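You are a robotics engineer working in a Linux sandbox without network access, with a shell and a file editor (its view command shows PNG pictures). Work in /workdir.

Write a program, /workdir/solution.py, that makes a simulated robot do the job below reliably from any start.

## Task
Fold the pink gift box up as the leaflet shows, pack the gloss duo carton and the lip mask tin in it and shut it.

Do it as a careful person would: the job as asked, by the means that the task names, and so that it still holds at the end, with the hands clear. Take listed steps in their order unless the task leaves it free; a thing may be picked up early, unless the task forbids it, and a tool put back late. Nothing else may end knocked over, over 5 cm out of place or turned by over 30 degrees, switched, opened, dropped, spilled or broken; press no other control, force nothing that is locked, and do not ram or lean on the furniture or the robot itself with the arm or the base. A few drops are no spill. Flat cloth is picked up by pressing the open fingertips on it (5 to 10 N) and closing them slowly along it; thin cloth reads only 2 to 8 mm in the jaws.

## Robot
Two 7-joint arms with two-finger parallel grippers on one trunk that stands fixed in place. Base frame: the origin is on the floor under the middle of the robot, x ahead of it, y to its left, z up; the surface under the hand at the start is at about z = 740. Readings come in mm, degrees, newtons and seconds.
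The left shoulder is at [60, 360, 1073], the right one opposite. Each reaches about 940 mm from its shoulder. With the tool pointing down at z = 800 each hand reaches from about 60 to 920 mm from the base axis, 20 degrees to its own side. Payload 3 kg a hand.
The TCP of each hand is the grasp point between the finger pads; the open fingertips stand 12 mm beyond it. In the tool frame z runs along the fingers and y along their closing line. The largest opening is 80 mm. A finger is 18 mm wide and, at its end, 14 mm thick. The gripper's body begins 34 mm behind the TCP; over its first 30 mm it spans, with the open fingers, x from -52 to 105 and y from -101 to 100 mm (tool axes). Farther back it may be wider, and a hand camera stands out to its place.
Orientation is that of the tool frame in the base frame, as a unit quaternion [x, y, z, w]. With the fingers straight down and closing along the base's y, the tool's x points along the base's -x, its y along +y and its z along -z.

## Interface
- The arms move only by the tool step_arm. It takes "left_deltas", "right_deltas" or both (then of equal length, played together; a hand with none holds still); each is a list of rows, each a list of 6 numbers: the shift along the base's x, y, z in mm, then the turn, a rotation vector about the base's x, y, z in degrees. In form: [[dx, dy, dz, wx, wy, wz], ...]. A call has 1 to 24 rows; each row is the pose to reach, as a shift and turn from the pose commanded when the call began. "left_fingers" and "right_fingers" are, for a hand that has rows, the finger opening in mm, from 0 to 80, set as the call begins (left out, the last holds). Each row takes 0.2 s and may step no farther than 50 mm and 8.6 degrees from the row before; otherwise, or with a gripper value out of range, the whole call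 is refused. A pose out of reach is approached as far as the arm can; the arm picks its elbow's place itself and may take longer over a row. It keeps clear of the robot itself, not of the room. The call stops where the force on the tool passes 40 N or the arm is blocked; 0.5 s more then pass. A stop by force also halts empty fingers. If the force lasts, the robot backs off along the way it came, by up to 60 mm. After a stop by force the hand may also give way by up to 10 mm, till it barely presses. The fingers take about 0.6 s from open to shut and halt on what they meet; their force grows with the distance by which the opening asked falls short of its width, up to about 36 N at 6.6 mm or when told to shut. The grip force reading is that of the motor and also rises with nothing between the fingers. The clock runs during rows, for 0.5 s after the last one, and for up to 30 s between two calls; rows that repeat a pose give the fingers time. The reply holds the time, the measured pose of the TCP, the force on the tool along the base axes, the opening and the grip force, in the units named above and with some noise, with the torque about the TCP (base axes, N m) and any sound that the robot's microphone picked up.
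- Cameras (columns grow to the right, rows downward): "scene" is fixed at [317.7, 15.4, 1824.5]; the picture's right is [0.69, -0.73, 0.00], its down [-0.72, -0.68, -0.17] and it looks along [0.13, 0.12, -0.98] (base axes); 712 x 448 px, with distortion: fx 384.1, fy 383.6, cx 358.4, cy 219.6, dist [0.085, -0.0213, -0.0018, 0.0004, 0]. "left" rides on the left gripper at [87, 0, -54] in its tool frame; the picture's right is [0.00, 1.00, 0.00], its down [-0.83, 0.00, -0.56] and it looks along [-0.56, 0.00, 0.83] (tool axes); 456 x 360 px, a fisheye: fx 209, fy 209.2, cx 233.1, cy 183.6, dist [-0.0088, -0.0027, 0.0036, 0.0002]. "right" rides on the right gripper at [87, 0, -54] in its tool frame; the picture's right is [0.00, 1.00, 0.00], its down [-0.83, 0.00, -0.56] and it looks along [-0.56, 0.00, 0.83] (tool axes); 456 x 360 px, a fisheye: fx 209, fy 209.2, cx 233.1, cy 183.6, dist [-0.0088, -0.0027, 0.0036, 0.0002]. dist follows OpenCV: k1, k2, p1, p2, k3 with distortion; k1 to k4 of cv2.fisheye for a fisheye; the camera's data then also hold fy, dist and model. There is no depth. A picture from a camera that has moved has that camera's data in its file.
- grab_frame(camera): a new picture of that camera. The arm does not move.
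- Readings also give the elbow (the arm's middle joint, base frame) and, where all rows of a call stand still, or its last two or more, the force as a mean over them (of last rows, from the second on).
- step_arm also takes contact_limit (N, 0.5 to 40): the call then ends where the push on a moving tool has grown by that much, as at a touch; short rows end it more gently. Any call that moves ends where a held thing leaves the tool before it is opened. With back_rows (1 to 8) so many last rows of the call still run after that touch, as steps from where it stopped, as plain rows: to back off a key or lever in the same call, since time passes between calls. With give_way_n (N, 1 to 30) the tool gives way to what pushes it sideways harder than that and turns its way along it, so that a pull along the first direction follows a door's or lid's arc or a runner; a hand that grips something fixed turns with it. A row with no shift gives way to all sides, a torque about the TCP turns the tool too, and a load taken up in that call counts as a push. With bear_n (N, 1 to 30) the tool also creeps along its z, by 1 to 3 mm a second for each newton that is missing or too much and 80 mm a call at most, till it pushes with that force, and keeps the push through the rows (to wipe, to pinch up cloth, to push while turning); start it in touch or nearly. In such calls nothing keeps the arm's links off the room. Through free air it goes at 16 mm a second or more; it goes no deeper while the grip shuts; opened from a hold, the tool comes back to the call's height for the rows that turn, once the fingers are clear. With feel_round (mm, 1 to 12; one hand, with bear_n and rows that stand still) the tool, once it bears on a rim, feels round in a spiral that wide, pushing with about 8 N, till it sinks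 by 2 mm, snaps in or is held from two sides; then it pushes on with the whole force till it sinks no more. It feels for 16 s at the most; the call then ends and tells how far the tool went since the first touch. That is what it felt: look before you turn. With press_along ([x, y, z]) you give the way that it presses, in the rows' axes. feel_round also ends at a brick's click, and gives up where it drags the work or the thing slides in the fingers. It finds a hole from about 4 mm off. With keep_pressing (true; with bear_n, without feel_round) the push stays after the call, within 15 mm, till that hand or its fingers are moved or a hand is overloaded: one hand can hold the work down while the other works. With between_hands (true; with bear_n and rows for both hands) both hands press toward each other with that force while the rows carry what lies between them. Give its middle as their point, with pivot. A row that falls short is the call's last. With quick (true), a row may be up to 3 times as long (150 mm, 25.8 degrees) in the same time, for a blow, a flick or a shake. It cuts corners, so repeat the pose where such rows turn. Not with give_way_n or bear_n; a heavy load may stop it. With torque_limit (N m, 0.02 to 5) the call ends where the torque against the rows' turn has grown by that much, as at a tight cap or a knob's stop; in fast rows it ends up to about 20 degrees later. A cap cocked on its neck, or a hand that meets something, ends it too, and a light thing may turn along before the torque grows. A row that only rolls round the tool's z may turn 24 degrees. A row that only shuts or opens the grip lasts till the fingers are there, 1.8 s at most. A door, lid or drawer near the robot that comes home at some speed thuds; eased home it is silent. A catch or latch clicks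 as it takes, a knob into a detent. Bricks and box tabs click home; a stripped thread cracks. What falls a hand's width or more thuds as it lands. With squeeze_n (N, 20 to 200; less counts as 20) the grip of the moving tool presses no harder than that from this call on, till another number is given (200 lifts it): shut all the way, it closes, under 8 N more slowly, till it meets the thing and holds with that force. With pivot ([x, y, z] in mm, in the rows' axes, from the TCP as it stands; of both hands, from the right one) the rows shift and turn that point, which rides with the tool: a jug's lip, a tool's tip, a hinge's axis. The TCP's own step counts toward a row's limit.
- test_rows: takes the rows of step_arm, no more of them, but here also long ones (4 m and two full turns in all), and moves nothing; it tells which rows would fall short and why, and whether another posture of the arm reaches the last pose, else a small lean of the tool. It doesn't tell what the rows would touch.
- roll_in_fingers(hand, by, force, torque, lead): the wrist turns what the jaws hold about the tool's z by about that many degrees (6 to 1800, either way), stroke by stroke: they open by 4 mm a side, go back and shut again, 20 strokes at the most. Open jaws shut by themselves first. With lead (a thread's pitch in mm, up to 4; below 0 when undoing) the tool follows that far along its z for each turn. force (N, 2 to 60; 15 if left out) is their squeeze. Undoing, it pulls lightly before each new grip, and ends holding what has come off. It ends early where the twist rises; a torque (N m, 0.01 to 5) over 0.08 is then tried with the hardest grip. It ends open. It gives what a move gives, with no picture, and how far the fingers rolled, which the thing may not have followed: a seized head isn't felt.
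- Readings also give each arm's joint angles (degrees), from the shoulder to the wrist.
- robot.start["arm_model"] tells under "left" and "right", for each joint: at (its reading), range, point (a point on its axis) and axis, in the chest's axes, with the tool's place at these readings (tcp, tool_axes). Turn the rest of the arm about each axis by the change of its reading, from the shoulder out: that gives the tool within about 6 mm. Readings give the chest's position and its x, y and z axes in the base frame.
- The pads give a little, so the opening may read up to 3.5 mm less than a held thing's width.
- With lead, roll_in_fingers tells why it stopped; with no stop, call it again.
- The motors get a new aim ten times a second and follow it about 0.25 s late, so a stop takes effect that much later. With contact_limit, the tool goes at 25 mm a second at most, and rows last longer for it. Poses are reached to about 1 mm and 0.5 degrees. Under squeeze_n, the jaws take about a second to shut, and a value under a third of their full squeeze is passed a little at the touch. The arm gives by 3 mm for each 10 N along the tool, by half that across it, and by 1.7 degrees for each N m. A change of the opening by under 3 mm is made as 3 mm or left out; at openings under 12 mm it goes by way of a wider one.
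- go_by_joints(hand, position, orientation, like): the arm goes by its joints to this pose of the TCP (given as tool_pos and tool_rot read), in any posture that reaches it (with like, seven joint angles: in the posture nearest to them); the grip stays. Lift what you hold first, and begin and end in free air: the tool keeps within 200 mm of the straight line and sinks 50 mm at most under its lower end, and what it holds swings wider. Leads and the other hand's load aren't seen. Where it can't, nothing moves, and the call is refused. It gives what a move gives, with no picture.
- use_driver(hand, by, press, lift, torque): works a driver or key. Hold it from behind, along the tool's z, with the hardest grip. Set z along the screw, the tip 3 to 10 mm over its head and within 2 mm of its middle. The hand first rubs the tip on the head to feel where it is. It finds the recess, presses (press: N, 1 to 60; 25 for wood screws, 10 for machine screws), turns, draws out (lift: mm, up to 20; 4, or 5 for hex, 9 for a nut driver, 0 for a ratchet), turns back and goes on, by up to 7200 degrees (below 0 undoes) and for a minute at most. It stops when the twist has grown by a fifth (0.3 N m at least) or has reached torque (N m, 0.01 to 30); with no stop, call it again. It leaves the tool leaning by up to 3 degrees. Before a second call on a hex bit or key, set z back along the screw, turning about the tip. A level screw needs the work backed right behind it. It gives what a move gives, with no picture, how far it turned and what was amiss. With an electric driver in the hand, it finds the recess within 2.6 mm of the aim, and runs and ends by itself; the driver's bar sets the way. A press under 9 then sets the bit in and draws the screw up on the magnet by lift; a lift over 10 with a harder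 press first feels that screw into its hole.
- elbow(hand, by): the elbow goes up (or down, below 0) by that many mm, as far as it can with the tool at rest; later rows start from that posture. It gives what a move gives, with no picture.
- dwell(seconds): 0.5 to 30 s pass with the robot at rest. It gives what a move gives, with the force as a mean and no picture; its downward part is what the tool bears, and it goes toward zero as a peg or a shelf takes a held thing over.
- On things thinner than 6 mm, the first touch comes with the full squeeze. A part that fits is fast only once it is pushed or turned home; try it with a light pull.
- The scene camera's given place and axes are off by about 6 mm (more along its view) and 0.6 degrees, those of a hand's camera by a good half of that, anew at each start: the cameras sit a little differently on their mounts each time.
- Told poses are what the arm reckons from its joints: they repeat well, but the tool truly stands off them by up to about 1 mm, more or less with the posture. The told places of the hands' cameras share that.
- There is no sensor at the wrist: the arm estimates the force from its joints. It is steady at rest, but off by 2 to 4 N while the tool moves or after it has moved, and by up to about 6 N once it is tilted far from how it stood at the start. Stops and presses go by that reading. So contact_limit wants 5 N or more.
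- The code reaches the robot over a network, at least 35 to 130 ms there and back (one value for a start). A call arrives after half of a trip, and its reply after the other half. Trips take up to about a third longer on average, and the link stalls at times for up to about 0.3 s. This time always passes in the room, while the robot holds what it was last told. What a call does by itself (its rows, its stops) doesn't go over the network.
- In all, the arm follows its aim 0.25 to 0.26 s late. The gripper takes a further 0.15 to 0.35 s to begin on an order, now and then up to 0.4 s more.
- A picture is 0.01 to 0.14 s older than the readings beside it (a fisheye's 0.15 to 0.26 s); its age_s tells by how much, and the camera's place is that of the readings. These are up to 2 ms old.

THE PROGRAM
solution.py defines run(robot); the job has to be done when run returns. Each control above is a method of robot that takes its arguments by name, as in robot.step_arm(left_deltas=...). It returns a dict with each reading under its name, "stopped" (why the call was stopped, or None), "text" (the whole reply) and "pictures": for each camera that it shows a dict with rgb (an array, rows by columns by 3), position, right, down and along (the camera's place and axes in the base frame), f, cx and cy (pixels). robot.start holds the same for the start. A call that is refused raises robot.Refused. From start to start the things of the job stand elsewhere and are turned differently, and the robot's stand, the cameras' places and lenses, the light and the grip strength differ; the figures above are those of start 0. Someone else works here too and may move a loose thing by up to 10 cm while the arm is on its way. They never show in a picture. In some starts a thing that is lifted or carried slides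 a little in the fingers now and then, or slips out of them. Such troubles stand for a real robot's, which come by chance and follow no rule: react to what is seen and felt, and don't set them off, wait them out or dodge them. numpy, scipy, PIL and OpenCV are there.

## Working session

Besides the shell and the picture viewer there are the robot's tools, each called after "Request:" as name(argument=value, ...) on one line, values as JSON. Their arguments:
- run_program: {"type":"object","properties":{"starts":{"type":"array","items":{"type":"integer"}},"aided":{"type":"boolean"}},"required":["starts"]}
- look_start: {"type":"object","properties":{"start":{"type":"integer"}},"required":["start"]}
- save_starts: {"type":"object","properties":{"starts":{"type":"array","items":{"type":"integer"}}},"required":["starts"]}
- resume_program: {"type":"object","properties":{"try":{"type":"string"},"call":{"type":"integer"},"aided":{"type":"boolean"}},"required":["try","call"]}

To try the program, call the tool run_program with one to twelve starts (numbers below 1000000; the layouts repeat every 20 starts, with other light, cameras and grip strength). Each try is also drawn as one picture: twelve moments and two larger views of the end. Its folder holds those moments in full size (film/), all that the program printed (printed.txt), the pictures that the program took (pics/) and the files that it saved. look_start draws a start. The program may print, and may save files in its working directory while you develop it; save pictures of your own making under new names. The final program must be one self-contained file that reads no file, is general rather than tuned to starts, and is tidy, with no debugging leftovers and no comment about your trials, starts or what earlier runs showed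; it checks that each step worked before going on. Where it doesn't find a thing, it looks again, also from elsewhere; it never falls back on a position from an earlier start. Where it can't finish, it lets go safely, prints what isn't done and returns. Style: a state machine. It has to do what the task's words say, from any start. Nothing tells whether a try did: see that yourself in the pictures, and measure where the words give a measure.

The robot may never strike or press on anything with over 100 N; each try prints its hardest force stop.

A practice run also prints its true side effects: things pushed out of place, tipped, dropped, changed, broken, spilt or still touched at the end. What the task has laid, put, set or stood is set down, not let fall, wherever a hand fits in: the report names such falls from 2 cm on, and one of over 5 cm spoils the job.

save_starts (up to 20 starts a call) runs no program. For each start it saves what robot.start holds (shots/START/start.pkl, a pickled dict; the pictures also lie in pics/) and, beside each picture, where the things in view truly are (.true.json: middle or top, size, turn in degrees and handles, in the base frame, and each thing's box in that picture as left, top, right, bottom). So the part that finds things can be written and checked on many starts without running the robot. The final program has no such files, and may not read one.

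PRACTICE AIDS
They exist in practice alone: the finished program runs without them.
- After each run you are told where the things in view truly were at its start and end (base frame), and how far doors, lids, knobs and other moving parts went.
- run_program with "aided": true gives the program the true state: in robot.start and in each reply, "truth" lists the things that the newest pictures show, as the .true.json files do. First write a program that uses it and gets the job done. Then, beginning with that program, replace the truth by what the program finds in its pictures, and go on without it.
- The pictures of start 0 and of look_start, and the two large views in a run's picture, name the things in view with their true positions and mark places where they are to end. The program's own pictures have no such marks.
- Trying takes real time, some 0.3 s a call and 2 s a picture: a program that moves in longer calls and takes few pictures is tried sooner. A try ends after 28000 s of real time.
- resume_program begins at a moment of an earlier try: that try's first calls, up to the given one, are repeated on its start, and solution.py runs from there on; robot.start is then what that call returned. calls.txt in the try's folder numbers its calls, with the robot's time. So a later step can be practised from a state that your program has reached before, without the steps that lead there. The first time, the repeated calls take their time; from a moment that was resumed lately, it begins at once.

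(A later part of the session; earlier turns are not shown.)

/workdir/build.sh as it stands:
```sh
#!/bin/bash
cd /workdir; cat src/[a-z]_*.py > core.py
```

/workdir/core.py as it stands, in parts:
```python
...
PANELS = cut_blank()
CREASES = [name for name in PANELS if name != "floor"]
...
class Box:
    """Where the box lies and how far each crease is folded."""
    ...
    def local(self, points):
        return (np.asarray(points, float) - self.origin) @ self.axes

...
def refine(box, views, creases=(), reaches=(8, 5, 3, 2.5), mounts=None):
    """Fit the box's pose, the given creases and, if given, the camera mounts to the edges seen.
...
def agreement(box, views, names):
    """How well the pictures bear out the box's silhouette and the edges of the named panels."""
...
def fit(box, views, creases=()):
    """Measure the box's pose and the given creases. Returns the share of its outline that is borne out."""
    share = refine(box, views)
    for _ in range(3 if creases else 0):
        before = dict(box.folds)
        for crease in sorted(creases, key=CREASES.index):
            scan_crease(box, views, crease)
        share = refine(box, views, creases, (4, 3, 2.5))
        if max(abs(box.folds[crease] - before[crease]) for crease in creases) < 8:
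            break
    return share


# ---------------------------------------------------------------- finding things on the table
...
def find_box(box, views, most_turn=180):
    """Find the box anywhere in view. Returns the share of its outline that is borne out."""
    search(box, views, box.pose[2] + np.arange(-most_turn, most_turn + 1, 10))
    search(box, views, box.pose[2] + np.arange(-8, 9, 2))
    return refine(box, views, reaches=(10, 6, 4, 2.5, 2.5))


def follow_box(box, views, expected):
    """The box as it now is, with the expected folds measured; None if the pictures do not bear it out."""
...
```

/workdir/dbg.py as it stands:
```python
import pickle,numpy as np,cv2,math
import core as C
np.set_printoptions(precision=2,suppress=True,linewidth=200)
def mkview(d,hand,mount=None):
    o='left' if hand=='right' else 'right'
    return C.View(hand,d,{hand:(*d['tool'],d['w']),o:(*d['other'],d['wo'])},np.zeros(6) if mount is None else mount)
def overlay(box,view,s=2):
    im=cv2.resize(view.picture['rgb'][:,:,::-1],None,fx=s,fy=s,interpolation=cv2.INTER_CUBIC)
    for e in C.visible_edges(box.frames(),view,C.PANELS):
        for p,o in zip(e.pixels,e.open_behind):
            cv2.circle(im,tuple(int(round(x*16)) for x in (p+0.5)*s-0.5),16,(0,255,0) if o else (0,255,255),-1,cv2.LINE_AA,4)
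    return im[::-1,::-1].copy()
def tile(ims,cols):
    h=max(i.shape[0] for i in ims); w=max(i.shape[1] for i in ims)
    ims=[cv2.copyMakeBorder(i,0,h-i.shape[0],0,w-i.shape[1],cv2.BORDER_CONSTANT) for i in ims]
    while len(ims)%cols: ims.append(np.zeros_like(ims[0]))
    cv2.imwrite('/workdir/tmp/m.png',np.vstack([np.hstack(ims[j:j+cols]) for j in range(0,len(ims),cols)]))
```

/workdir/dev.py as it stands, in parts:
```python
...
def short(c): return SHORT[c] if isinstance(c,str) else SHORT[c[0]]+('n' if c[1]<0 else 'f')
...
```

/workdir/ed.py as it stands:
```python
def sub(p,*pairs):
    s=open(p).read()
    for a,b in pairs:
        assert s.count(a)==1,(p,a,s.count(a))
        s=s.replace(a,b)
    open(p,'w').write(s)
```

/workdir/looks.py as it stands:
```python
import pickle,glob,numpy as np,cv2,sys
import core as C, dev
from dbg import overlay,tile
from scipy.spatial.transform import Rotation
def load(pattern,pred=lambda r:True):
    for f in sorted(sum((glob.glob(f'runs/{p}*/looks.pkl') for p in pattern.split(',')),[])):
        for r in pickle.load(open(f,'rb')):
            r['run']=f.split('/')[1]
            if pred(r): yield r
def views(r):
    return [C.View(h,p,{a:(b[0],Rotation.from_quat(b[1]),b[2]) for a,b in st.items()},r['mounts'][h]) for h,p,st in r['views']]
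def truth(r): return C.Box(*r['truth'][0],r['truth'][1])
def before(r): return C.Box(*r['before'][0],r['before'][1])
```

View /workdir/runs/077_start22/film.png

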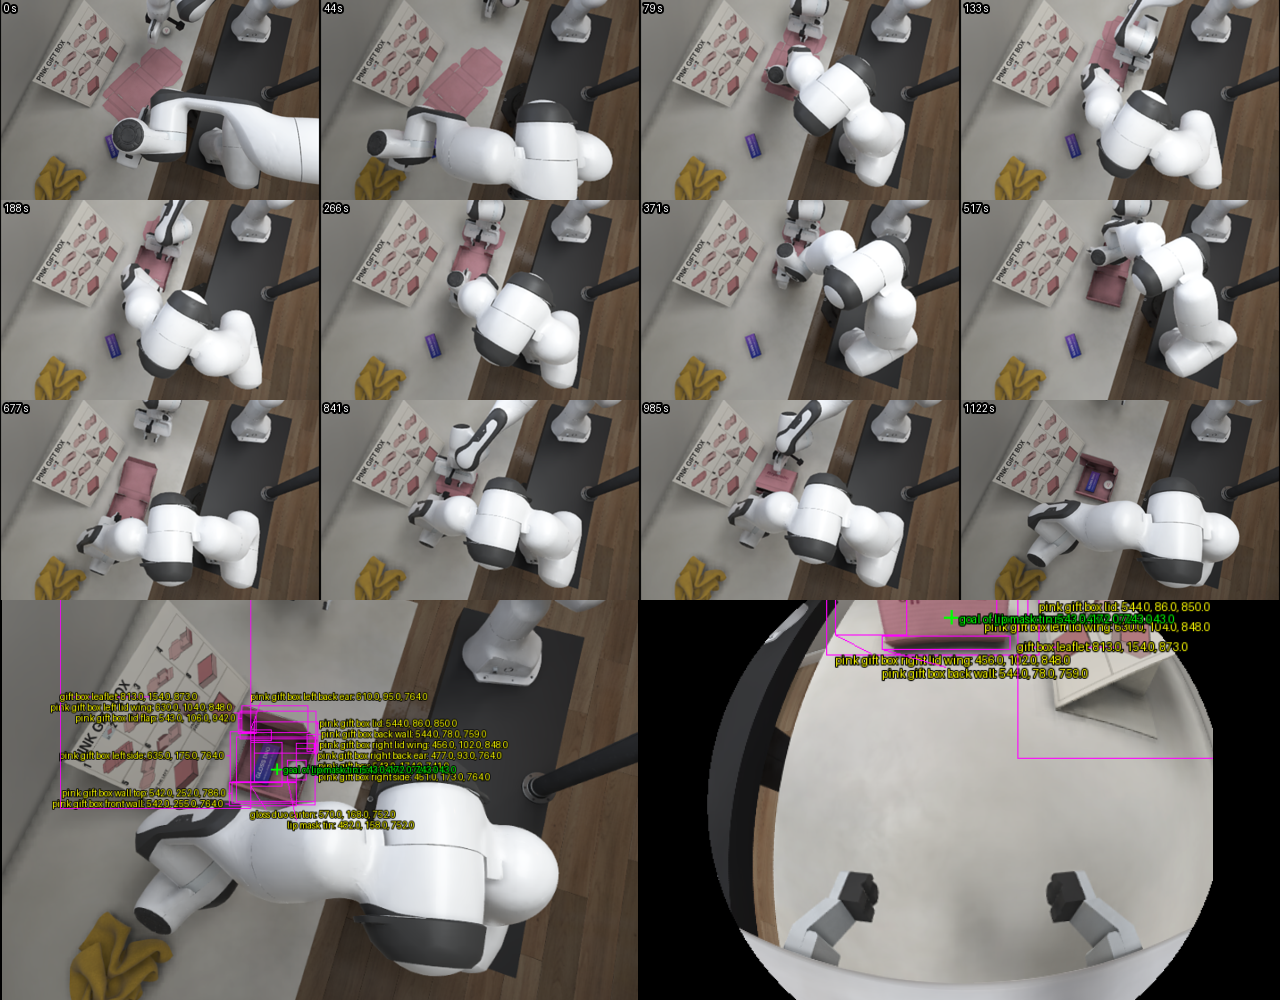

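```bash
cd /workdir && cut -c1-130 runs/077_start22/log.txt | sed -n '1,/pack/p'; sed -n 1,14p runs/078_start26/log.txt | cut -c1-100; grep -A8 raise_back runs/078_start26/log.txt | cut -c1-100 | head -10
```

```text
[0] t=0 survey (0,0,90)
[15] t=16 clear_goods (534,217,66)
[36] t=54 move_box (533,217,66)
  46 err[-0.  -1.4 -0.3] moved 23  1s
  54 err[-0.5 -1.7  0.3] moved 10 
  62 err[-0.3 -1.   0.1] moved 5 
[62] t=93 start_sides (488,32,89)
  73 err[-0.4 -1.4  0.2] moved 11 sn=16/17 sf=18/21
[73] t=109 fold_sides (494,35,90)
  96 err[ 0.1 -1.3  0.1] moved 1 sn=84/84 sf=83/83
[96] t=154 fold_back_ears (494,35,90)
  120 err[-0.7 -1.4 -0.4] moved 3 sn=84/84 ben=84/84 sf=83/83 bef=84/85
[120] t=203 fold_front_ears (495,36,91)
  145 err[-0.2 -0.7 -0.4] moved 1 sn=85/84 fen=86/87 sf=79/79 fef=89/85
[145] t=254 start_roll (496,35,91)
  161 err[-0.4 -1.2 -0.5] moved 1 F=2/-0 T=16/17 I=3/4
[161] t=281 crease_roll (497,34,91)
  178 err[-0.6 -1.6 -0.4] moved 0 F=5/1 T=76/78 I=4/6
[178] t=312 raise_front (496,33,91)
  196 err[ 0.4 -1.  -0.4] moved 2 F=44/45 T=61/61
[196] t=345 lock_front (497,31,91)
   # 215 ['heard: click, click']
  219 err[-0.3 -0.6 -0.5] moved 1 F=90/89 T=93/82 I=97/97 sn=90/89 sf=89/89
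[219] t=392 move_box (498,30,90)
[229] t=412 start_wings (484,169,90)
  232 err[-0.1 -1.5 -0.1] moved 0  1s
  240 err[-0.4 -1.6  0.3] moved 8 wn=18/16 wf=19/24
[240] t=433 fold_wings (480,172,92)
  264 err[-0.3 -0.4 -0.6] moved 4 wn=90/89 wf=95/94
[264] t=481 fold_flap (478,174,93)
  281 err[-0.9 -2.3 -0.3] moved 6 P=34/32
  287 err[-0.1 -0.7 -0.5] moved 2 P=51/52
[287] t=524 move_box (479,181,94)
[297] t=542 start_back (540,168,90)
  312 err[ 0.  -0.9  0.1] moved 1 B=26/26 P=57/52
[312] t=580 raise_back (540,167,90)
  326 err[-0.5 -0.4  0.3] moved 55 B=26/26 P=50/52 6s
  340 err[-0.6 -0.7 -0.5] moved 57 B=26/26 P=50/51 6s
  354 err[ 0.1 -0.7  0.5] moved 56 B=26/26 P=50/52 6s
  368 err[ 0.1 -1.  -0.5] moved 1 B=42/42 P=54/52
[368] t=714 pack (537,338,91)
[0] t=0 survey (0,0,90)
[15] t=15 clear_goods (612,-69,-61)
[36] t=53 move_box (612,-70,-61)
  45 err[-0.1  1.1  0.3] moved 36  2s
  53 err[-0.3  1.  -0.3] moved 10 
[61] t=90 start_sides (523,-30,-89)
  72 err[-0.6  1.4 -0.1] moved 10 sn=15/18 sf=18/21
[72] t=107 fold_sides (529,-34,-90)
  78 err[ -0.1 -11.    1.8] moved 12 
  95 err[ 0.   1.2 -0.2] moved 11 sn=84/84 sf=83/82
[95] t=154 fold_back_ears (531,-34,-90)
  119 err[-0.   0.6  0.6] moved 1 sn=85/84 ben=91/85 sf=83/82 bef=84/85
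[119] t=202 fold_front_ears (532,-34,-90)
  143 err[0.3 0.6 0.2] moved 2 sn=85/84 fen=86/87 sf=83/83 fef=83/84
[315] t=588 raise_back (575,-167,-90)
  328 err[0.7 0.5 0.2] moved 55 B=26/26 P=58/52 5s
  341 err[-0.3  1.3  0.5] moved 4 B=40/42 P=50/52
[341] t=651 pack (575,-227,-90)
[384] t=725 bend_lid (575,-227,-90)
  398 err[-0.3  0.7  0.3] moved 1 B=51/90 L=35/35
[398] t=752 shut_lid (575,-227,-90)
  423 err[-0.  -0.4 -0.1] moved 4 B=87/87 L=93/94 P=65/86 3s
```

```bash
cd /workdir && cat > tmp/t5.py <<'E'
import sys; sys.path.insert(0,'/workdir')
from looks import *
from core import *
ims=[]
for pat,n in (('077_start21',71),('078_start26',78)):
  for r in load(pat,lambda r:r['n']==n):
    vs=views(r); b=before(r); t=truth(r)
    g=Box(*b.pose,b.folds); s=fit(g,vs); print((b.pose-t.pose).round(1),(g.pose-t.pose).round(1),s)
    h=Box(*b.pose,b.folds); find_box(h,vs,40); s=fit(h,vs); print((h.pose-t.pose).round(1),s, agreement(g,vs,PANELS),agreement(h,vs,PANELS))
    ims+= [overlay(g,vs[0],1.5),overlay(Box(*r['after'][0],r['after'][1]),vs[0],1.5)]
tile(ims[:2],2)
E
python3 tmp/t5.py
```

```text
[ 0.4 -0.5  0.3] [-1.  -0.5  0.4] 0.4875
[-0.2  8.  -1.7] 0.5875 5619.873 5621.668
[ 0.2  0.6 -0.2] [-1.   0.6 -0.3] 0.5753424657534246
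[ -0.1 -11.    1.8] 0.6901408450704225 5781.5293 5787.639
```

View /workdir/tmp/m.png

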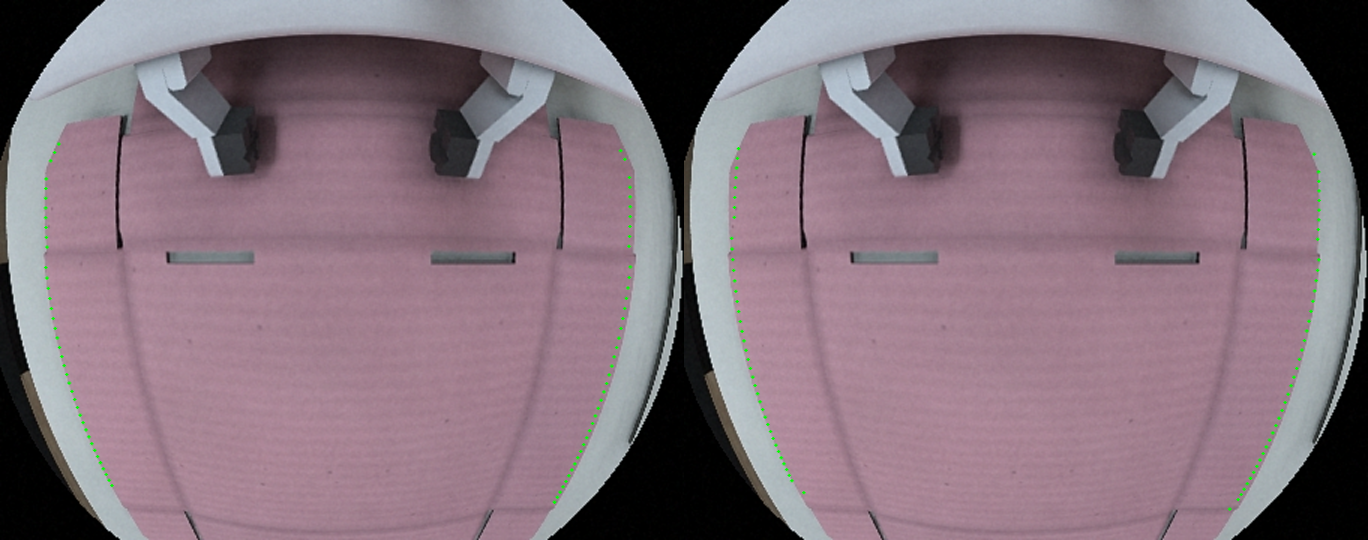

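```bash
cd /workdir && cp core.py tmp/core_old.py && python3 - <<'E'
from ed import sub
sub('src/c_view.py',('''            break
    return share
''','''            break
    if 0.3 < share < 0.85:
        raised = [crease for crease in CREASES if crease in creases or box.folds[crease] > 8]
        share = refine(box, views, raised, (4, 3, 2.5))
    return share
'''))
E
./build.sh; cat > tmp/t6.py <<'E'
import sys,time; sys.path.insert(0,'/workdir'); sys.path.insert(0,'/workdir/tmp')
from looks import *
import core_old as O
np.set_printoptions(precision=1,suppress=True)
errs=[[],[]]
for r in load(sys.argv[1],lambda r:'truth' in r and 'after' in r and r['expected'] is not None):
    vs=views(r); t=truth(r); b=before(r)
    g=O.Box(*b.pose,b.folds)
    if not r['expected']:
        s0=O.fit(g,vs)
        if s0>0.85: continue
    else: continue
    t0=time.process_time(); f=C.follow_box(b,vs,r['expected']); t0=time.process_time()-t0
    s1=C.fit(C.Box(*b.pose,b.folds),vs)
    old=C.Box(*r['after'][0],r['after'][1])
    e0=t.local(old.origin)[:2]; e1=t.local(f.origin)[:2] if f else None
    print(r['run'][-2:],r['n'],r['state'][:12],f'{s0:.2f} {s1:.2f}',e0,e1,f'{t0:.1f}s',{dev.short(c):(round(b.folds[c]),round(f.folds[c]),round(t.folds[c])) for c in C.CREASES if f and abs(f.folds[c]-b.folds[c])>4})
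E
python3 tmp/t6.py 077,078 | cut -c1-150
```

```text
21 71 fold_sides 0.49 1.00 [-0.2  8. ] [-0.8 -0.3] 0.2s {'sf': (18, 23, 21)}
21 238 fold_wings 0.70 1.00 [ 0.7 -0.9] [ 1.  -0.5] 0.2s {'wf': (20, 26, 23)}
22 46 move_box 0.15 0.15 [ 0.1 -1.4] [ 0.1 -1.4] 1.8s {}
22 79 fold_sides 0.57 1.00 [-0.6 -1.4] [-0.5 -1.4] 0.2s {}
22 98 fold_back_ea 0.85 0.87 [ 0.3 -1.4] [ 0.4 -1.4] 0.2s {}
22 122 fold_front_e 0.84 0.84 [-1.  -2.2] [-0.9 -2.5] 1.0s {}
22 232 start_wings 0.84 0.83 [-0.1 -1.5] [ 0.1 -1.5] 2.2s {}
22 242 fold_wings 0.79 0.99 [-0.4 -2.1] [-0.2 -2.1] 0.2s {'wn': (18, 23, 16), 'wf': (19, 26, 24)}
22 247 fold_wings 0.69 1.00 [-0.3 -2.1] [ 0.2 -1.6] 0.2s {'wf': (19, 26, 24)}
22 420 move_box 0.77 0.95 [-0.3 -0.4] [ 0.3 -0.5] 0.4s {}
22 425 pack 0.79 0.96 [-0.4 -1. ] [ 0.3 -1. ] 0.4s {}
22 502 shut_lid 0.82 0.99 [0.1 0.4] [0.4 0.6] 0.2s {'B': (55, 51, 50), 'wf': (95, 91, 92)}
22 527 shut_lid 0.61 0.92 [-0.   0.5] [-0.1  0.6] 0.2s {'B': (39, 44, 74), 'L': (74, 67, 54), 'P': (85, 81, -21)}
22 552 shut_lid 0.67 0.91 [-0.  -0.6] [-0.  -0.6] 0.2s {'B': (40, 44, 74), 'L': (74, 66, 54), 'P': (85, 81, -21)}
24 59 fold_sides 0.51 1.00 [ 0.2 -0.4] [ 0.4 -0.2] 0.2s {'sf': (15, 20, 20)}
24 101 fold_front_e 0.85 0.85 [ 0.4 -1. ] [ 0.4 -1.1] 0.2s {}
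24 236 fold_wings 0.74 1.00 [ 0.9 -0.2] [1.  0.1] 0.2s {'wf': (17, 24, 24)}
24 255 fold_flap 0.69 0.99 [ 0.1 -0.6] [ 0.7 -0.6] 0.2s {'wf': (111, 99, 96)}
24 278 move_box 0.70 0.99 [ 0.1 -0.6] [ 0.4 -0.6] 0.2s {'wf': (111, 98, 96)}
24 288 start_back 0.67 0.99 [ 1.6 -0.7] [ 1.6 -0.8] 0.2s {'wf': (111, 100, 96)}
24 374 shut_lid 0.83 0.83 [1.5 0.6] [1.6 0.6] 1.1s {}
26 45 move_box 0.19 0.19 [ 0.  -1.1] [ 0.  -1.1] 1.8s {}
26 78 fold_sides 0.58 0.99 [-0.1 11. ] [-0.7 -0.5] 0.2s {'sf': (18, 24, 21)}
26 162 crease_roll 0.80 0.94 [-1.  -1.9] [-0.8 -1.5] 0.2s {}
26 235 start_wings 0.84 0.84 [ 0.1 -1.6] [ 0.5 -1.6] 2.1s {}
26 245 fold_wings 0.79 1.00 [ 2.5 -1.5] [ 0.7 -1.3] 0.2s {'wn': (18, 23, 17), 'wf': (19, 26, 24)}
26 250 fold_wings 0.70 1.00 [ 2.1 -1.9] [ 2.6 -1.2] 0.2s {'wf': (19, 26, 24)}
26 373 pack 0.83 0.90 [ 0.3 -1.9] [ 0.7 -1.2] 0.2s {}
```

```bash
cd /workdir && ls && wc -l src/*.py && cat build.sh mk.sh && cat src/a_base.py src/b_model.py
```

```text
__pycache__
build.sh
core.py
dbg.py
dev.py
ed.py
exp.py
kin.py
lib.py
looks.py
mk.sh
mont.py
pics
pr.sh
runs
shots
solution.py
src
src_v1
start0
t_cal.py
t_edge.py
t_find.py
t_find2.py
t_fit.py
t_kin.py
t_leaf.py
t_mount.py
t_mount2.py
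t_rect.py
t_shape.py
tmp
vis.py
   54 src/a_base.py
  128 src/b_model.py
  222 src/c_view.py
  120 src/d_find.py
  117 src/e_arms.py
  298 src/f_bench.py
  425 src/g_job.py
 1364 total
#!/bin/bash
cd /workdir; cat src/[a-z]_*.py > core.py
#!/bin/bash
# usage: mk.sh "args for dev.run"
cd /workdir; ./build.sh; python3 -c "import core" || exit 1
cat > solution.py <<F
import sys
sys.path.insert(0,'/workdir')
import dev, exp
def run(robot):
    dev.run(robot,$1)
F
"""Fold a mailer box from its flat blank, pack a carton and a tin in it and shut it.

Box frame: the origin lies on the table under the middle of the box's floor, v runs toward the
front wall, u across it away from the robot, z up. Lengths are in mm, angles in degrees.
"""
import math
import re
from collections import Counter, namedtuple
from contextlib import suppress
from functools import cached_property

import cv2
import numpy as np
from scipy.spatial.transform import Rotation

TABLE_Z = 740.0
UP = np.array([0.0, 0.0, 1.0])
HANDS = ("left", "right")
NEAR, FAR = -1, 1


class Trouble(Exception):
    """A step went wrong; it may be tried again after a new look."""


class GiveUp(Exception):
    """The job cannot be finished."""


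def sin(degrees):
    return math.sin(math.radians(degrees))


def cos(degrees):
    return math.cos(math.radians(degrees))


def unit(vectors):
    vectors = np.asarray(vectors, float)
    return vectors / (np.linalg.norm(vectors, axis=-1, keepdims=True) + 1e-12)


def turn(axis, degrees):
    return Rotation.from_rotvec(unit(axis) * math.radians(degrees))


def wrap(degrees, period=360):
    return (degrees + period / 2) % period - period / 2


def grid(*axes):
    return np.stack(np.meshgrid(*axes, indexing="ij"), -1)


# ---------------------------------------------------------------- the card

HALF_CARD = 1.3
SIDE_HINGE, SIDE_EDGE = 91.5, 137.0
END_HINGE, EAR_HINGE = 81.5, 78.5
TOP_HINGE, INNER_HINGE, INNER_EDGE = 126.5, 133.5, 177.5
LID_HINGE, FLAP_HINGE, FLAP_EDGE = -127.0, -280.0, -316.0
WING_HINGE, WING_EDGE = 87.0, 123.5
WALL = 45.5


class Panel:
    """A convex piece of the blank. Its outline starts and ends on the crease that carries it."""

    def __init__(self, parent, outward, outline, creases=()):
        self.parent = parent
        self.outline = np.array(outline, float)
        self.pivot = np.r_[self.outline[0], HALF_CARD]
        self.axis = np.cross(np.r_[outward, 0.0], UP)
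        sides = np.roll(self.outline, -1, 0) - self.outline
        self.normals = unit(sides[:, ::-1] * [1, -1])
        self.normals *= np.sign(((self.outline - self.outline.mean(0)) * self.normals).sum(1))[:, None]
        self.limits = (self.outline * self.normals).sum(1)
        rim = []
        for i, side in enumerate(sides):
            count = int(np.linalg.norm(side) / 5)
            is_cut = i not in creases and i != len(sides) - 1
            for k in range(count if count > 1 else 0):
                point = self.outline[i] + side * (k + 1) / (count + 1)
                rim.append((*point, HALF_CARD, *self.normals[i], 0, is_cut))
        self.rim = np.array(rim)
        contour = (self.outline[:, None] + np.linspace(0, 1, 7)[:-1, None] * sides[:, None]).reshape(-1, 2)
        self.contour = np.c_[contour, np.full(len(contour), HALF_CARD)]

    def covers(self, points, margin=0):
        return (points[:, :2] @ self.normals.T <= self.limits + margin).all(1)


def cut_blank():
    def mirrored(half):
        return half + [(-u, v) for u, v in half[::-1]]

    panels = {
        "floor": Panel(None, (0, 1), mirrored([(SIDE_HINGE, -END_HINGE), (SIDE_HINGE, END_HINGE)]), (0, 1, 2)),
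        "front": Panel("floor", (0, 1), mirrored([(92, END_HINGE), (92, TOP_HINGE)]), (1,)),
        "top": Panel("front", (0, 1), mirrored([(88, TOP_HINGE), (88, INNER_HINGE)]), (1,)),
        "inner": Panel("top", (0, 1), mirrored([(88.5, INNER_HINGE), (86, INNER_EDGE)])),
        "back": Panel("floor", (0, -1), mirrored([(92, -END_HINGE), (92, LID_HINGE)]), (1,)),
        "lid": Panel("back", (0, -1), mirrored([(WING_HINGE, LID_HINGE), (WING_HINGE, FLAP_HINGE)]), (0, 1, 2)),
        "flap": Panel("lid", (0, -1), mirrored([(82, FLAP_HINGE), (70.3, FLAP_EDGE)])),
    }
    side = [(SIDE_HINGE, -EAR_HINGE), (SIDE_EDGE, -EAR_HINGE), (SIDE_EDGE, EAR_HINGE), (SIDE_HINGE, EAR_HINGE)]
    front_ear = [(95, EAR_HINGE), (95, 137.5), (124, 137.5), (135, 119), (135, EAR_HINGE)]
    back_ear = [(95, -EAR_HINGE), (95, -130.4), (125, -130.4), (135, -110), (135, -EAR_HINGE)]
    wing = [(WING_HINGE, -132), (101, -139), (114, -154), (WING_EDGE, -174), (WING_EDGE, -259), (WING_HINGE, -273)]
    for e in (NEAR, FAR):
        flip = np.array([e, 1])
        panels["side", e] = Panel("floor", (e, 0), side * flip, (0, 2))
        panels["front ear", e] = Panel(("side", e), (0, 1), front_ear * flip)
        panels["back ear", e] = Panel(("side", e), (0, -1), back_ear * flip)
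        panels["wing", e] = Panel("lid", (e, 0), wing * flip)
    tabs = panels["inner"].rim
    panels["inner"].rim = tabs[(tabs[:, 4] < 0.9) | (abs(abs(tabs[:, 0]) - 49) > 21)]
    return panels


PANELS = cut_blank()
CREASES = [name for name in PANELS if name != "floor"]
SIDES, BACK_EARS, FRONT_EARS, WINGS = ([(kind, FAR), (kind, NEAR)] for kind in ("side", "back ear", "front ear", "wing"))


class Box:
    """Where the box lies and how far each crease is folded."""

    def __init__(self, x, y, heading, folds=None):
        self.pose = np.array([x, y, heading], float)
        self.folds = dict(folds) if folds else dict.fromkeys(CREASES, 0.0)

    @property
    def origin(self):
        return np.r_[self.pose[:2], TABLE_Z]

    @property
    def axes(self):
        v = np.array([cos(self.pose[2]), sin(self.pose[2]), 0])
        u = np.cross(v, UP)
        return np.column_stack([u if u[0] > 0 else -u, v, UP])

    def world(self, points):
        return self.origin + np.asarray(points, float) @ self.axes.T

    def local(self, points):
        return (np.asarray(points, float) - self.origin) @ self.axes

    def offset_from(self, other):
        """How far either end of the blank lies from the other box's, across and along it."""
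        ends = np.array([(0, END_HINGE, 0), (0, FLAP_HINGE, 0)])
        return abs(other.local(self.world(ends)) - ends).max(0)[:2]

    def short_of(self, angle, creases):
        return [crease for crease in creases if self.folds[crease] < angle]

    def frames(self):
        """For each panel, the map (R, t) from the flat blank's coordinates to the base frame."""
        frames = {"floor": (self.axes, self.origin)}
        for name in CREASES:
            panel = PANELS[name]
            R, t = frames[panel.parent]
            fold = cv2.Rodrigues(panel.axis * math.radians(self.folds[name]))[0]
            frames[name] = R @ fold, t + R @ (panel.pivot - fold @ panel.pivot)
        return frames

    def height(self):
        return max((PANELS[name].outline @ R[2, :2]).max() + t[2] for name, (R, t) in self.frames().items()) - TABLE_Z


def first_hit(frames, eye, targets, but=None):
    """Along each ray from the eye, where the card is first met: 1 is at the target, inf nowhere."""
    nearest = np.full(len(targets), np.inf)
    for name, (R, t) in frames.items():
        if name != but:
            start, rays = (eye - t) @ R, (targets - eye) @ R
            along = (HALF_CARD - start[2]) / (rays[:, 2] + 1e-9)
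            met = (along > 0) & (along < nearest) & PANELS[name].covers(start + along[:, None] * rays, 0.5)
            nearest[met] = along[met]
    return nearest
```

```bash
cd /workdir && cat src/c_view.py src/d_find.py
```

```text
# ---------------------------------------------------------------- pictures

def hand_boxes(opening, with_camera):
    """Boxes (low and high corner, tool frame) that enclose a hand."""
    gap = opening / 2
    boxes = [((-36, -106, -110), (36, 106, -31))]
    for inner, outer, x, z in ((gap - 2, gap + 18, 12, (-12, 14)), (gap + 2, gap + 48, 16, (-36, -8))):
        boxes += [((-x, inner, z[0]), (x, outer, z[1])), ((-x, -outer, z[0]), (x, -inner, z[1]))]
    if with_camera:
        boxes += [((-58, -30, -120), (112, 30, -36)), ((-80, -80, -350), (80, 80, -110))]
    return np.array(boxes, float)


class View:
    """A hand camera's picture, with its colours measured against the grey of the table."""

    def __init__(self, hand, picture, hands, mount):
        self.hand, self.picture = hand, picture
        self.hands = [(p, r.as_matrix(), hand_boxes(w, h != hand)) for h, (p, r, w) in hands.items()]
        self.aim(mount)
        rgb = cv2.GaussianBlur(picture["rgb"].astype(np.float32), (0, 0), 0.7) + 4
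        red, blue = np.log(rgb[..., 0] / rgb[..., 1]), np.log(rgb[..., 2] / rgb[..., 1])
        grey = (rgb[..., 1] > 60) & (np.hypot(red, blue) < 0.22)
        red0, blue0 = (np.median(red[grey]), np.median(blue[grey])) if grey.any() else (0.0, 0.0)
        self.red, self.blue = red - red0, blue - blue0
        self.light = np.log(rgb.mean(2))
        hue = np.clip((self.blue + 0.2) / 0.12, 0, 1) * np.clip((0.55 - self.blue) / 0.15, 0, 1)
        self.pink = np.clip((self.red - 0.08) / 0.16, 0, 1) * hue
        self.rose = (rgb[..., 0] * math.exp(-red0) - rgb[..., 1]) * hue

    def aim(self, mount):
        """Correct the given camera by a shift and a turn in its own axes, and by its arm's error in x and y."""
        axes = np.column_stack([self.picture[k] for k in ("right", "down", "along")])
        self.eye = np.asarray(self.picture["position"]) + axes @ mount[:3] + np.r_[mount[6:], 0]
        self.axes = axes @ cv2.Rodrigues(np.radians(mount[3:6]))[0]

    def project(self, points):
        c, k = self.picture, self.picture["dist"]
        ray = (points - self.eye) @ self.axes
        radius = np.hypot(ray[..., 0], ray[..., 1]) + 1e-9
        angle = np.arctan2(radius, ray[..., 2])
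        a2 = angle * angle
        scale = angle * (1 + a2 * (k[0] + a2 * (k[1] + a2 * (k[2] + a2 * k[3])))) / radius
        return ray[..., :2] * scale[..., None] * [c["f"], c["fy"]] + [c["cx"], c["cy"]]

    def in_frame(self, pixels):
        size = np.array(self.light.shape[::-1])
        return (abs(pixels - size / 2) < size / 2 - 5).all(-1) & (np.linalg.norm(pixels - size / 2, axis=-1) < 0.47 * size[0])

    def sees(self, points):
        """Which points lie in the picture and not behind a hand."""
        seen = self.in_frame(self.project(points))
        for position, R, boxes in self.hands:
            start, rays = (self.eye - position) @ R, (points - self.eye) @ R + 1e-9
            for low, high in boxes:
                a, b = (low - start) / rays, (high - start) / rays
                enter, leave = np.minimum(a, b).max(-1), np.maximum(a, b).min(-1)
                seen &= (enter > leave) | (leave < 0) | (enter > 1)
        return seen

    @cached_property
    def evidence(self):
        """For each pixel, whether it speaks for the card or against it; 0 where a hand is in the way."""
        c = self.picture
        offsets = (grid(*map(np.arange, self.pink.shape))[..., ::-1] - [c["cx"], c["cy"]]) / c["f"]
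        angle = np.linalg.norm(offsets[::2, ::2], axis=-1, keepdims=True)
        rays = np.concatenate([unit(offsets[::2, ::2]) * np.sin(angle), np.cos(angle)], -1) @ self.axes.T
        reach = (self.eye[2] - TABLE_Z) / np.maximum(-rays[..., 2:], 0.3)
        seen = cv2.resize(np.uint8(self.sees(self.eye + reach * rays)), self.pink.shape[::-1])
        return (self.pink - 0.5) * seen

    @staticmethod
    def read(image, pixels):
        flat = pixels.reshape(-1, 2).astype(np.float32)
        rows = np.resize(flat, (len(flat) // 1024 + 1, 1024, 2)) if len(flat) else np.zeros((1, 1, 2), np.float32)
        values = cv2.remap(image.astype(np.float32, copy=False), rows, None, cv2.INTER_LINEAR)
        return values.ravel()[:len(flat)].reshape(pixels.shape[:-1])

    def at(self, image, points):
        return self.read(image, self.project(points))


# ---------------------------------------------------------------- fitting the box to pictures

MOUNT_SPREAD = [3, 3, 5, 0.35, 0.35, 0.35, 0.7, 0.7]

Edges = namedtuple("Edges", "name flat pixels normals open_behind beyond")


def visible_edges(frames, view, names):
    """Points of the panels' rims that show as edges, each with a step outward in the picture.

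    A step is a pixel or, seen from close by, about a millimetre."""
    found = []
    for name in names:
        R, t = frames[name]
        rim = PANELS[name].rim
        flat, outward, is_cut = rim[:, :3].copy(), rim[:, 3:6] @ R.T, rim[:, 6] > 0
        rays = unit(flat @ R.T + t - view.eye)
        facing = -rays @ R[:, 2]
        flat[:, 2] += HALF_CARD * np.sign(facing) * is_cut
        along = np.cross(R[:, 2], outward)
        across = unit(np.cross(rays, along))
        across *= np.sign((across * outward).sum(1))[:, None]
        flat += HALF_CARD * (across @ R) * ~is_cut[:, None]
        points = flat @ R.T + t
        beyond = points + 4 * across
        distance = np.linalg.norm(points - view.eye, axis=1)
        behind = (first_hit(frames, view.eye, beyond, name) - 1) * distance
        keep = (abs(facing) > 0.1) & (first_hit(frames, view.eye, points - across, name) > 1 - 2 / distance)
        keep &= (np.isinf(behind) | (is_cut & (behind > 8))) & view.sees(beyond) & view.sees(points - 3 * across)
        if keep.any():
            points, along, beyond = points[keep], along[keep], beyond[keep]
            pixels = view.project(points)
            normals = unit((view.project(points + along) - pixels)[:, ::-1] * [1, -1])
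            normals *= np.sign(((view.project(beyond) - pixels) * normals).sum(1))[:, None]
            normals *= np.maximum(1, 1.1 * view.picture["f"] / distance[keep])[:, None]
            found.append(Edges(name, flat[keep], pixels, normals, np.isinf(behind[keep]), beyond))
    return found


def contrast(view, edges, reach):
    """How much the card's colour falls off across each edge, at offsets up to reach steps."""
    offsets = np.arange(-reach - 1.5, reach + 1.6, 0.5)
    rose = view.read(view.rose, edges.pixels[:, None] + offsets[:, None] * edges.normals[:, None])
    fall = (rose[:, :-6] - rose[:, 6:]) / np.maximum(rose.max(1, keepdims=True), 8)
    return offsets[3:-3], np.where(edges.open_behind[:, None], fall, abs(fall))


def locate_edges(view, edges, reach):
    """For each edge point, the offset in steps at which the picture has it, and a weight."""
    offsets, fall = contrast(view, edges, reach)
    best = (fall * (1 - 0.3 * (offsets / reach) ** 2)).argmax(1)
    strength = fall[np.arange(len(fall)), best]
    peak = np.maximum(fall - 0.6 * strength[:, None], 0) * (abs(offsets - offsets[best, None]) <= 1.5)
    weight = np.clip((strength - 0.12) / 0.25, 0, 1) * (abs(offsets[best]) < reach)
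    return peak @ offsets / (peak.sum(1) + 1e-9), weight * np.where(edges.open_behind, 1, 0.3)


def refine(box, views, creases=(), reaches=(8, 5, 3, 2.5), mounts=None):
    """Fit the box's pose, the given creases and, if given, the camera mounts to the edges seen.

    Returns the share of the box's outline that the pictures bear out."""
    creases, hands = list(creases), list(mounts or ())
    spread = np.r_[np.array([0.8, 0.8, 0.3]) * (30 if hands else 1), [4] * len(creases), MOUNT_SPREAD * len(hands)]
    values = np.concatenate([box.pose, [box.folds[c] for c in creases]] + [mounts[h] for h in hands])
    prior = np.r_[values[:3 + len(creases)], np.zeros(len(MOUNT_SPREAD) * len(hands))]

    def apply(values):
        box.pose = values[:3].copy()
        box.folds.update(zip(creases, values[3:]))
        for hand, mount in zip(hands, values[3 + len(creases):].reshape(-1, len(MOUNT_SPREAD))):
            mounts[hand] = mount.copy()
        for view in views if hands else ():
            view.aim(mounts[view.hand])
        return box.frames()

    def across(frames):
        return np.concatenate([(view.project(e.flat @ frames[e.name][0].T + frames[e.name][1]) * e.normals).sum(1)
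                               / (e.normals ** 2).sum(1) for view, e in seen])

    for reach in reaches:
        frames = apply(values)
        seen = [(view, e) for view in views for e in visible_edges(frames, view, PANELS)]
        outline = np.concatenate([e.open_behind for _, e in seen] + [[]]) > 0
        if outline.sum() < 30:
            return 0.0
        offsets, weights = map(np.concatenate, zip(*(locate_edges(view, e, reach) for view, e in seen)))
        here = across(frames)
        slopes = np.column_stack([(across(apply(values + step)) - here) / 0.05 for step in 0.05 * np.eye(len(values))])
        change = np.zeros(len(values))
        for scale in np.geomspace(reach, max(0.6, reach / 6), 5):
            misses = offsets - slopes @ change
            weighted = slopes.T * weights / (1 + (misses / scale) ** 2) ** 2
            change = np.linalg.solve(weighted @ slopes + np.diag(spread ** -2.0),
                                     weighted @ offsets + (prior - values) / spread ** 2)
        values = values + change
    apply(values)
    return float(((abs(offsets - slopes @ change) < 1.5) & (weights > 0.3))[outline].mean())


def agreement(box, views, names):
    """How well the pictures bear out the box's silhouette and the edges of the named panels."""
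    frames, score = box.frames(), 0.0
    for view in views:
        mask = np.zeros(view.pink.shape, np.uint8)
        for name, (R, t) in frames.items():
            cv2.fillPoly(mask, [np.int32(16 * view.project(PANELS[name].contour @ R.T + t))], 1, shift=4)
        score += (view.evidence * mask).sum() / 8
        for edges in visible_edges(frames, view, names):
            score += (np.minimum(contrast(view, edges, 1)[1].max(1), 0.5) - 0.2).sum()
    return score


def scan_crease(box, views, crease):
    """Set one crease to the angle that suits the pictures best."""
    carried = [crease]
    carried += (name for name in CREASES if PANELS[name].parent in carried)
    expected = box.folds[crease]

    def score(angle):
        box.folds[crease] = angle
        return agreement(box, views, carried) - min(abs(angle - expected), 30) / 10

    coarse = max(np.r_[expected, np.arange(0, 125, 6)], key=score)
    box.folds[crease] = max(coarse + np.arange(-4, 5, 2), key=score)


def fit(box, views, creases=()):
    """Measure the box's pose and the given creases. Returns the share of its outline that is borne out."""
    share = refine(box, views)
    for _ in range(3 if creases else 0):
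        before = dict(box.folds)
        for crease in sorted(creases, key=CREASES.index):
            scan_crease(box, views, crease)
        share = refine(box, views, creases, (4, 3, 2.5))
        if max(abs(box.folds[crease] - before[crease]) for crease in creases) < 8:
            break
    if 0.3 < share < 0.85:
        raised = [crease for crease in CREASES if crease in creases or box.folds[crease] > 8]
        share = refine(box, views, raised, (4, 3, 2.5))
    return share


# ---------------------------------------------------------------- finding things on the table

CELL = 5.0
TABLE = grid(np.arange(0, 1100, CELL), np.arange(-850, 950, CELL), [TABLE_Z])[:, :, 0]
GOOD_HEIGHT = 19.0
CARTON_LENGTH, CARTON_WIDTH, TIN_WIDTH = 115.0, 48.0, 52.0

Place = namedtuple("Place", "centre heading")


def search(box, views, headings):
    """Put the box where, of all places and these headings, its shadow best covers the pink."""
    evidence = [np.float32((view.at(view.pink, TABLE) - 0.5) * view.sees(TABLE)) for view in views]
    evidence = [cv2.copyMakeBorder(image, *[70] * 4, cv2.BORDER_CONSTANT) for image in evidence]
    patch = (box.origin + grid(*[CELL * np.arange(-70, 71)] * 2, [0])).reshape(-1, 3)
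    best = -np.inf, box.pose
    for heading in headings:
        frames = Box(*box.pose[:2], heading, box.folds).frames()
        shadows = [np.float32(first_hit(frames, view.eye, patch) < 1).reshape(141, 141) for view in views]
        score = sum(cv2.matchTemplate(image, shadow, cv2.TM_CCORR) for image, shadow in zip(evidence, shadows))
        if score.max() > best[0]:
            best = score.max(), np.r_[TABLE[np.unravel_index(score.argmax(), score.shape)][:2], heading]
    box.pose = best[1]


def find_box(box, views, most_turn=180):
    """Find the box anywhere in view. Returns the share of its outline that is borne out."""
    search(box, views, box.pose[2] + np.arange(-most_turn, most_turn + 1, 10))
    search(box, views, box.pose[2] + np.arange(-8, 9, 2))
    return refine(box, views, reaches=(10, 6, 4, 2.5, 2.5))


def follow_box(box, views, expected):
    """The box as it now is, with the expected folds measured; None if the pictures do not bear it out."""
    creases = [crease for crease in expected if crease != "inner"]
    guesses = [{**box.folds, **expected}, box.folds] if expected else [box.folds]
    best, least = None, 0.5
    for moved in (False, True):
        for folds in guesses:
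            guess = Box(*box.pose, folds)
            if moved:
                find_box(guess, views, 40)
            share = fit(guess, views, creases)
            if share > least:
                best, least = guess, share + 0.1
            if least > 0.95:
                return best
    return best


def lines_across(starts, most_slant):
    """Points along straight lines over the table, by slant, by x at y = 0, and by y."""
    slants = np.tan(np.radians(np.arange(-most_slant, most_slant + 0.1, 1.0)))
    slant, start, y = np.moveaxis(grid(slants, starts, np.arange(-350, 450, 10.0)), -1, 0)
    return np.stack([start + slant * y, y, np.full_like(y, TABLE_Z)], -1)


def find_table_edge(views):
    """Points along the table's near edge, where the dark floor ends; None if it does not show."""
    lines, steps, counts = lines_across(np.arange(170, 560, 2.0), 12), 0, 1
    for view in views:
        light, seen = np.exp(view.at(view.light, lines)), view.in_frame(view.project(lines))
        step = np.minimum((light[:, 4:] - light[:, :-4]) / np.percentile(light, 80), 0.5)
        steps, counts = steps + (step * seen[:, 2:-2]).sum(-1), counts + seen[:, 2:-2].sum(-1)
    score = steps / counts
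    return lines[:, 2:-2][np.unravel_index(score.argmax(), score.shape)] if score.max() > 0.12 else None


def find_leaflet_foot(views, nearest):
    """Points along the dark line on which the leaflet stands; None if it does not show."""
    lines, darks, counts = lines_across(np.arange(nearest, nearest + 300, 4.0), 22), 0, 1e-9
    for view in views:
        dark = cv2.morphologyEx(view.light, cv2.MORPH_BLACKHAT, np.ones((7, 7))) * (view.pink < 0.5)
        seen = view.sees(lines)
        darks, counts = darks + np.minimum(view.at(dark, lines), 0.12) * seen, counts + seen
    marked = darks / counts > 0.05
    score = (darks / counts * marked).sum(-1)
    best = np.unravel_index(score.argmax(), score.shape)
    return lines[best][marked[best]] if marked[best].sum() > 20 else None


def find_carton(view):
    """The blue patch of the carton's size that shows both at its foot's and at its top's height."""
    coarse = (view.at(view.blue, TABLE + [0, 0, GOOD_HEIGHT / 2]) > 0.45) & view.sees(TABLE)
    density = cv2.blur(np.float32(coarse), (13, 13))
    patch = TABLE[np.unravel_index(density.argmax(), density.shape)] + grid(*[np.arange(-125, 126.0)] * 2, [0])[:, :, 0]
    blue = np.minimum(*(view.at(view.blue, patch + [0, 0, z]) for z in (1, GOOD_HEIGHT))) * view.sees(patch)
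    for least in (0.42, 0.3, 0.2, 0.55):
        mask = cv2.morphologyEx(np.uint8(blue > least), cv2.MORPH_CLOSE, np.ones((9, 9)))
        count, labels, stats, _ = cv2.connectedComponentsWithStats(mask)
        if count > 1:
            spots = patch[labels == 1 + stats[1:, cv2.CC_STAT_AREA].argmax(), :2]
            centre, (a, b), angle = cv2.minAreaRect(np.float32(spots))
            if abs(max(a, b) - CARTON_LENGTH) < 12 and abs(min(a, b) - CARTON_WIDTH) < 10:
                return Place(np.array(centre), wrap(angle if a > b else angle + 90, 180))
    return None


def find_tin(view):
    """The pale disc of the tin's size, darker all round, with pink print in its middle."""
    rays = np.array([(cos(a), sin(a), 0) for a in range(0, 360, 15)])
    centres = TABLE[view.sees(TABLE)] + [0, 0, GOOD_HEIGHT]
    middle, inner, outer = (view.project(centres[:, None] + radius * rays) for radius in (7, 19, TIN_WIDTH / 2 + 4))
    step = np.clip(view.read(view.light, inner) - view.read(view.light, outer), -0.2, 0.4)
    red = view.read(view.red, inner)
    tint = np.hypot(red, view.read(view.blue, inner)).mean(1)
    printed = view.read(view.red, middle).mean(1) - red.mean(1)
    score = (step.mean(1) - 0.7 * step.std(1) - np.maximum(tint - 0.1, 0)) * np.clip(printed / 0.04, 0, 1)
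    if score.max() < 0.11:
        return None
    centre = centres[score.argmax()]
    radii = np.arange(TIN_WIDTH / 2 - 8, TIN_WIDTH / 2 + 8, 0.5)
    for _ in range(3):
        light = view.at(view.light, centre + radii[:, None, None] * rays)
        rim = radii[2:-2][(light[:-4] - light[4:]).argmax(0)]
        kept = abs(rim - np.median(rim)) < 5
        centre[:2] += np.linalg.lstsq(np.c_[rays[kept, :2], np.ones(kept.sum())], rim[kept], rcond=None)[0][:2]
    return Place(centre[:2], None)
```

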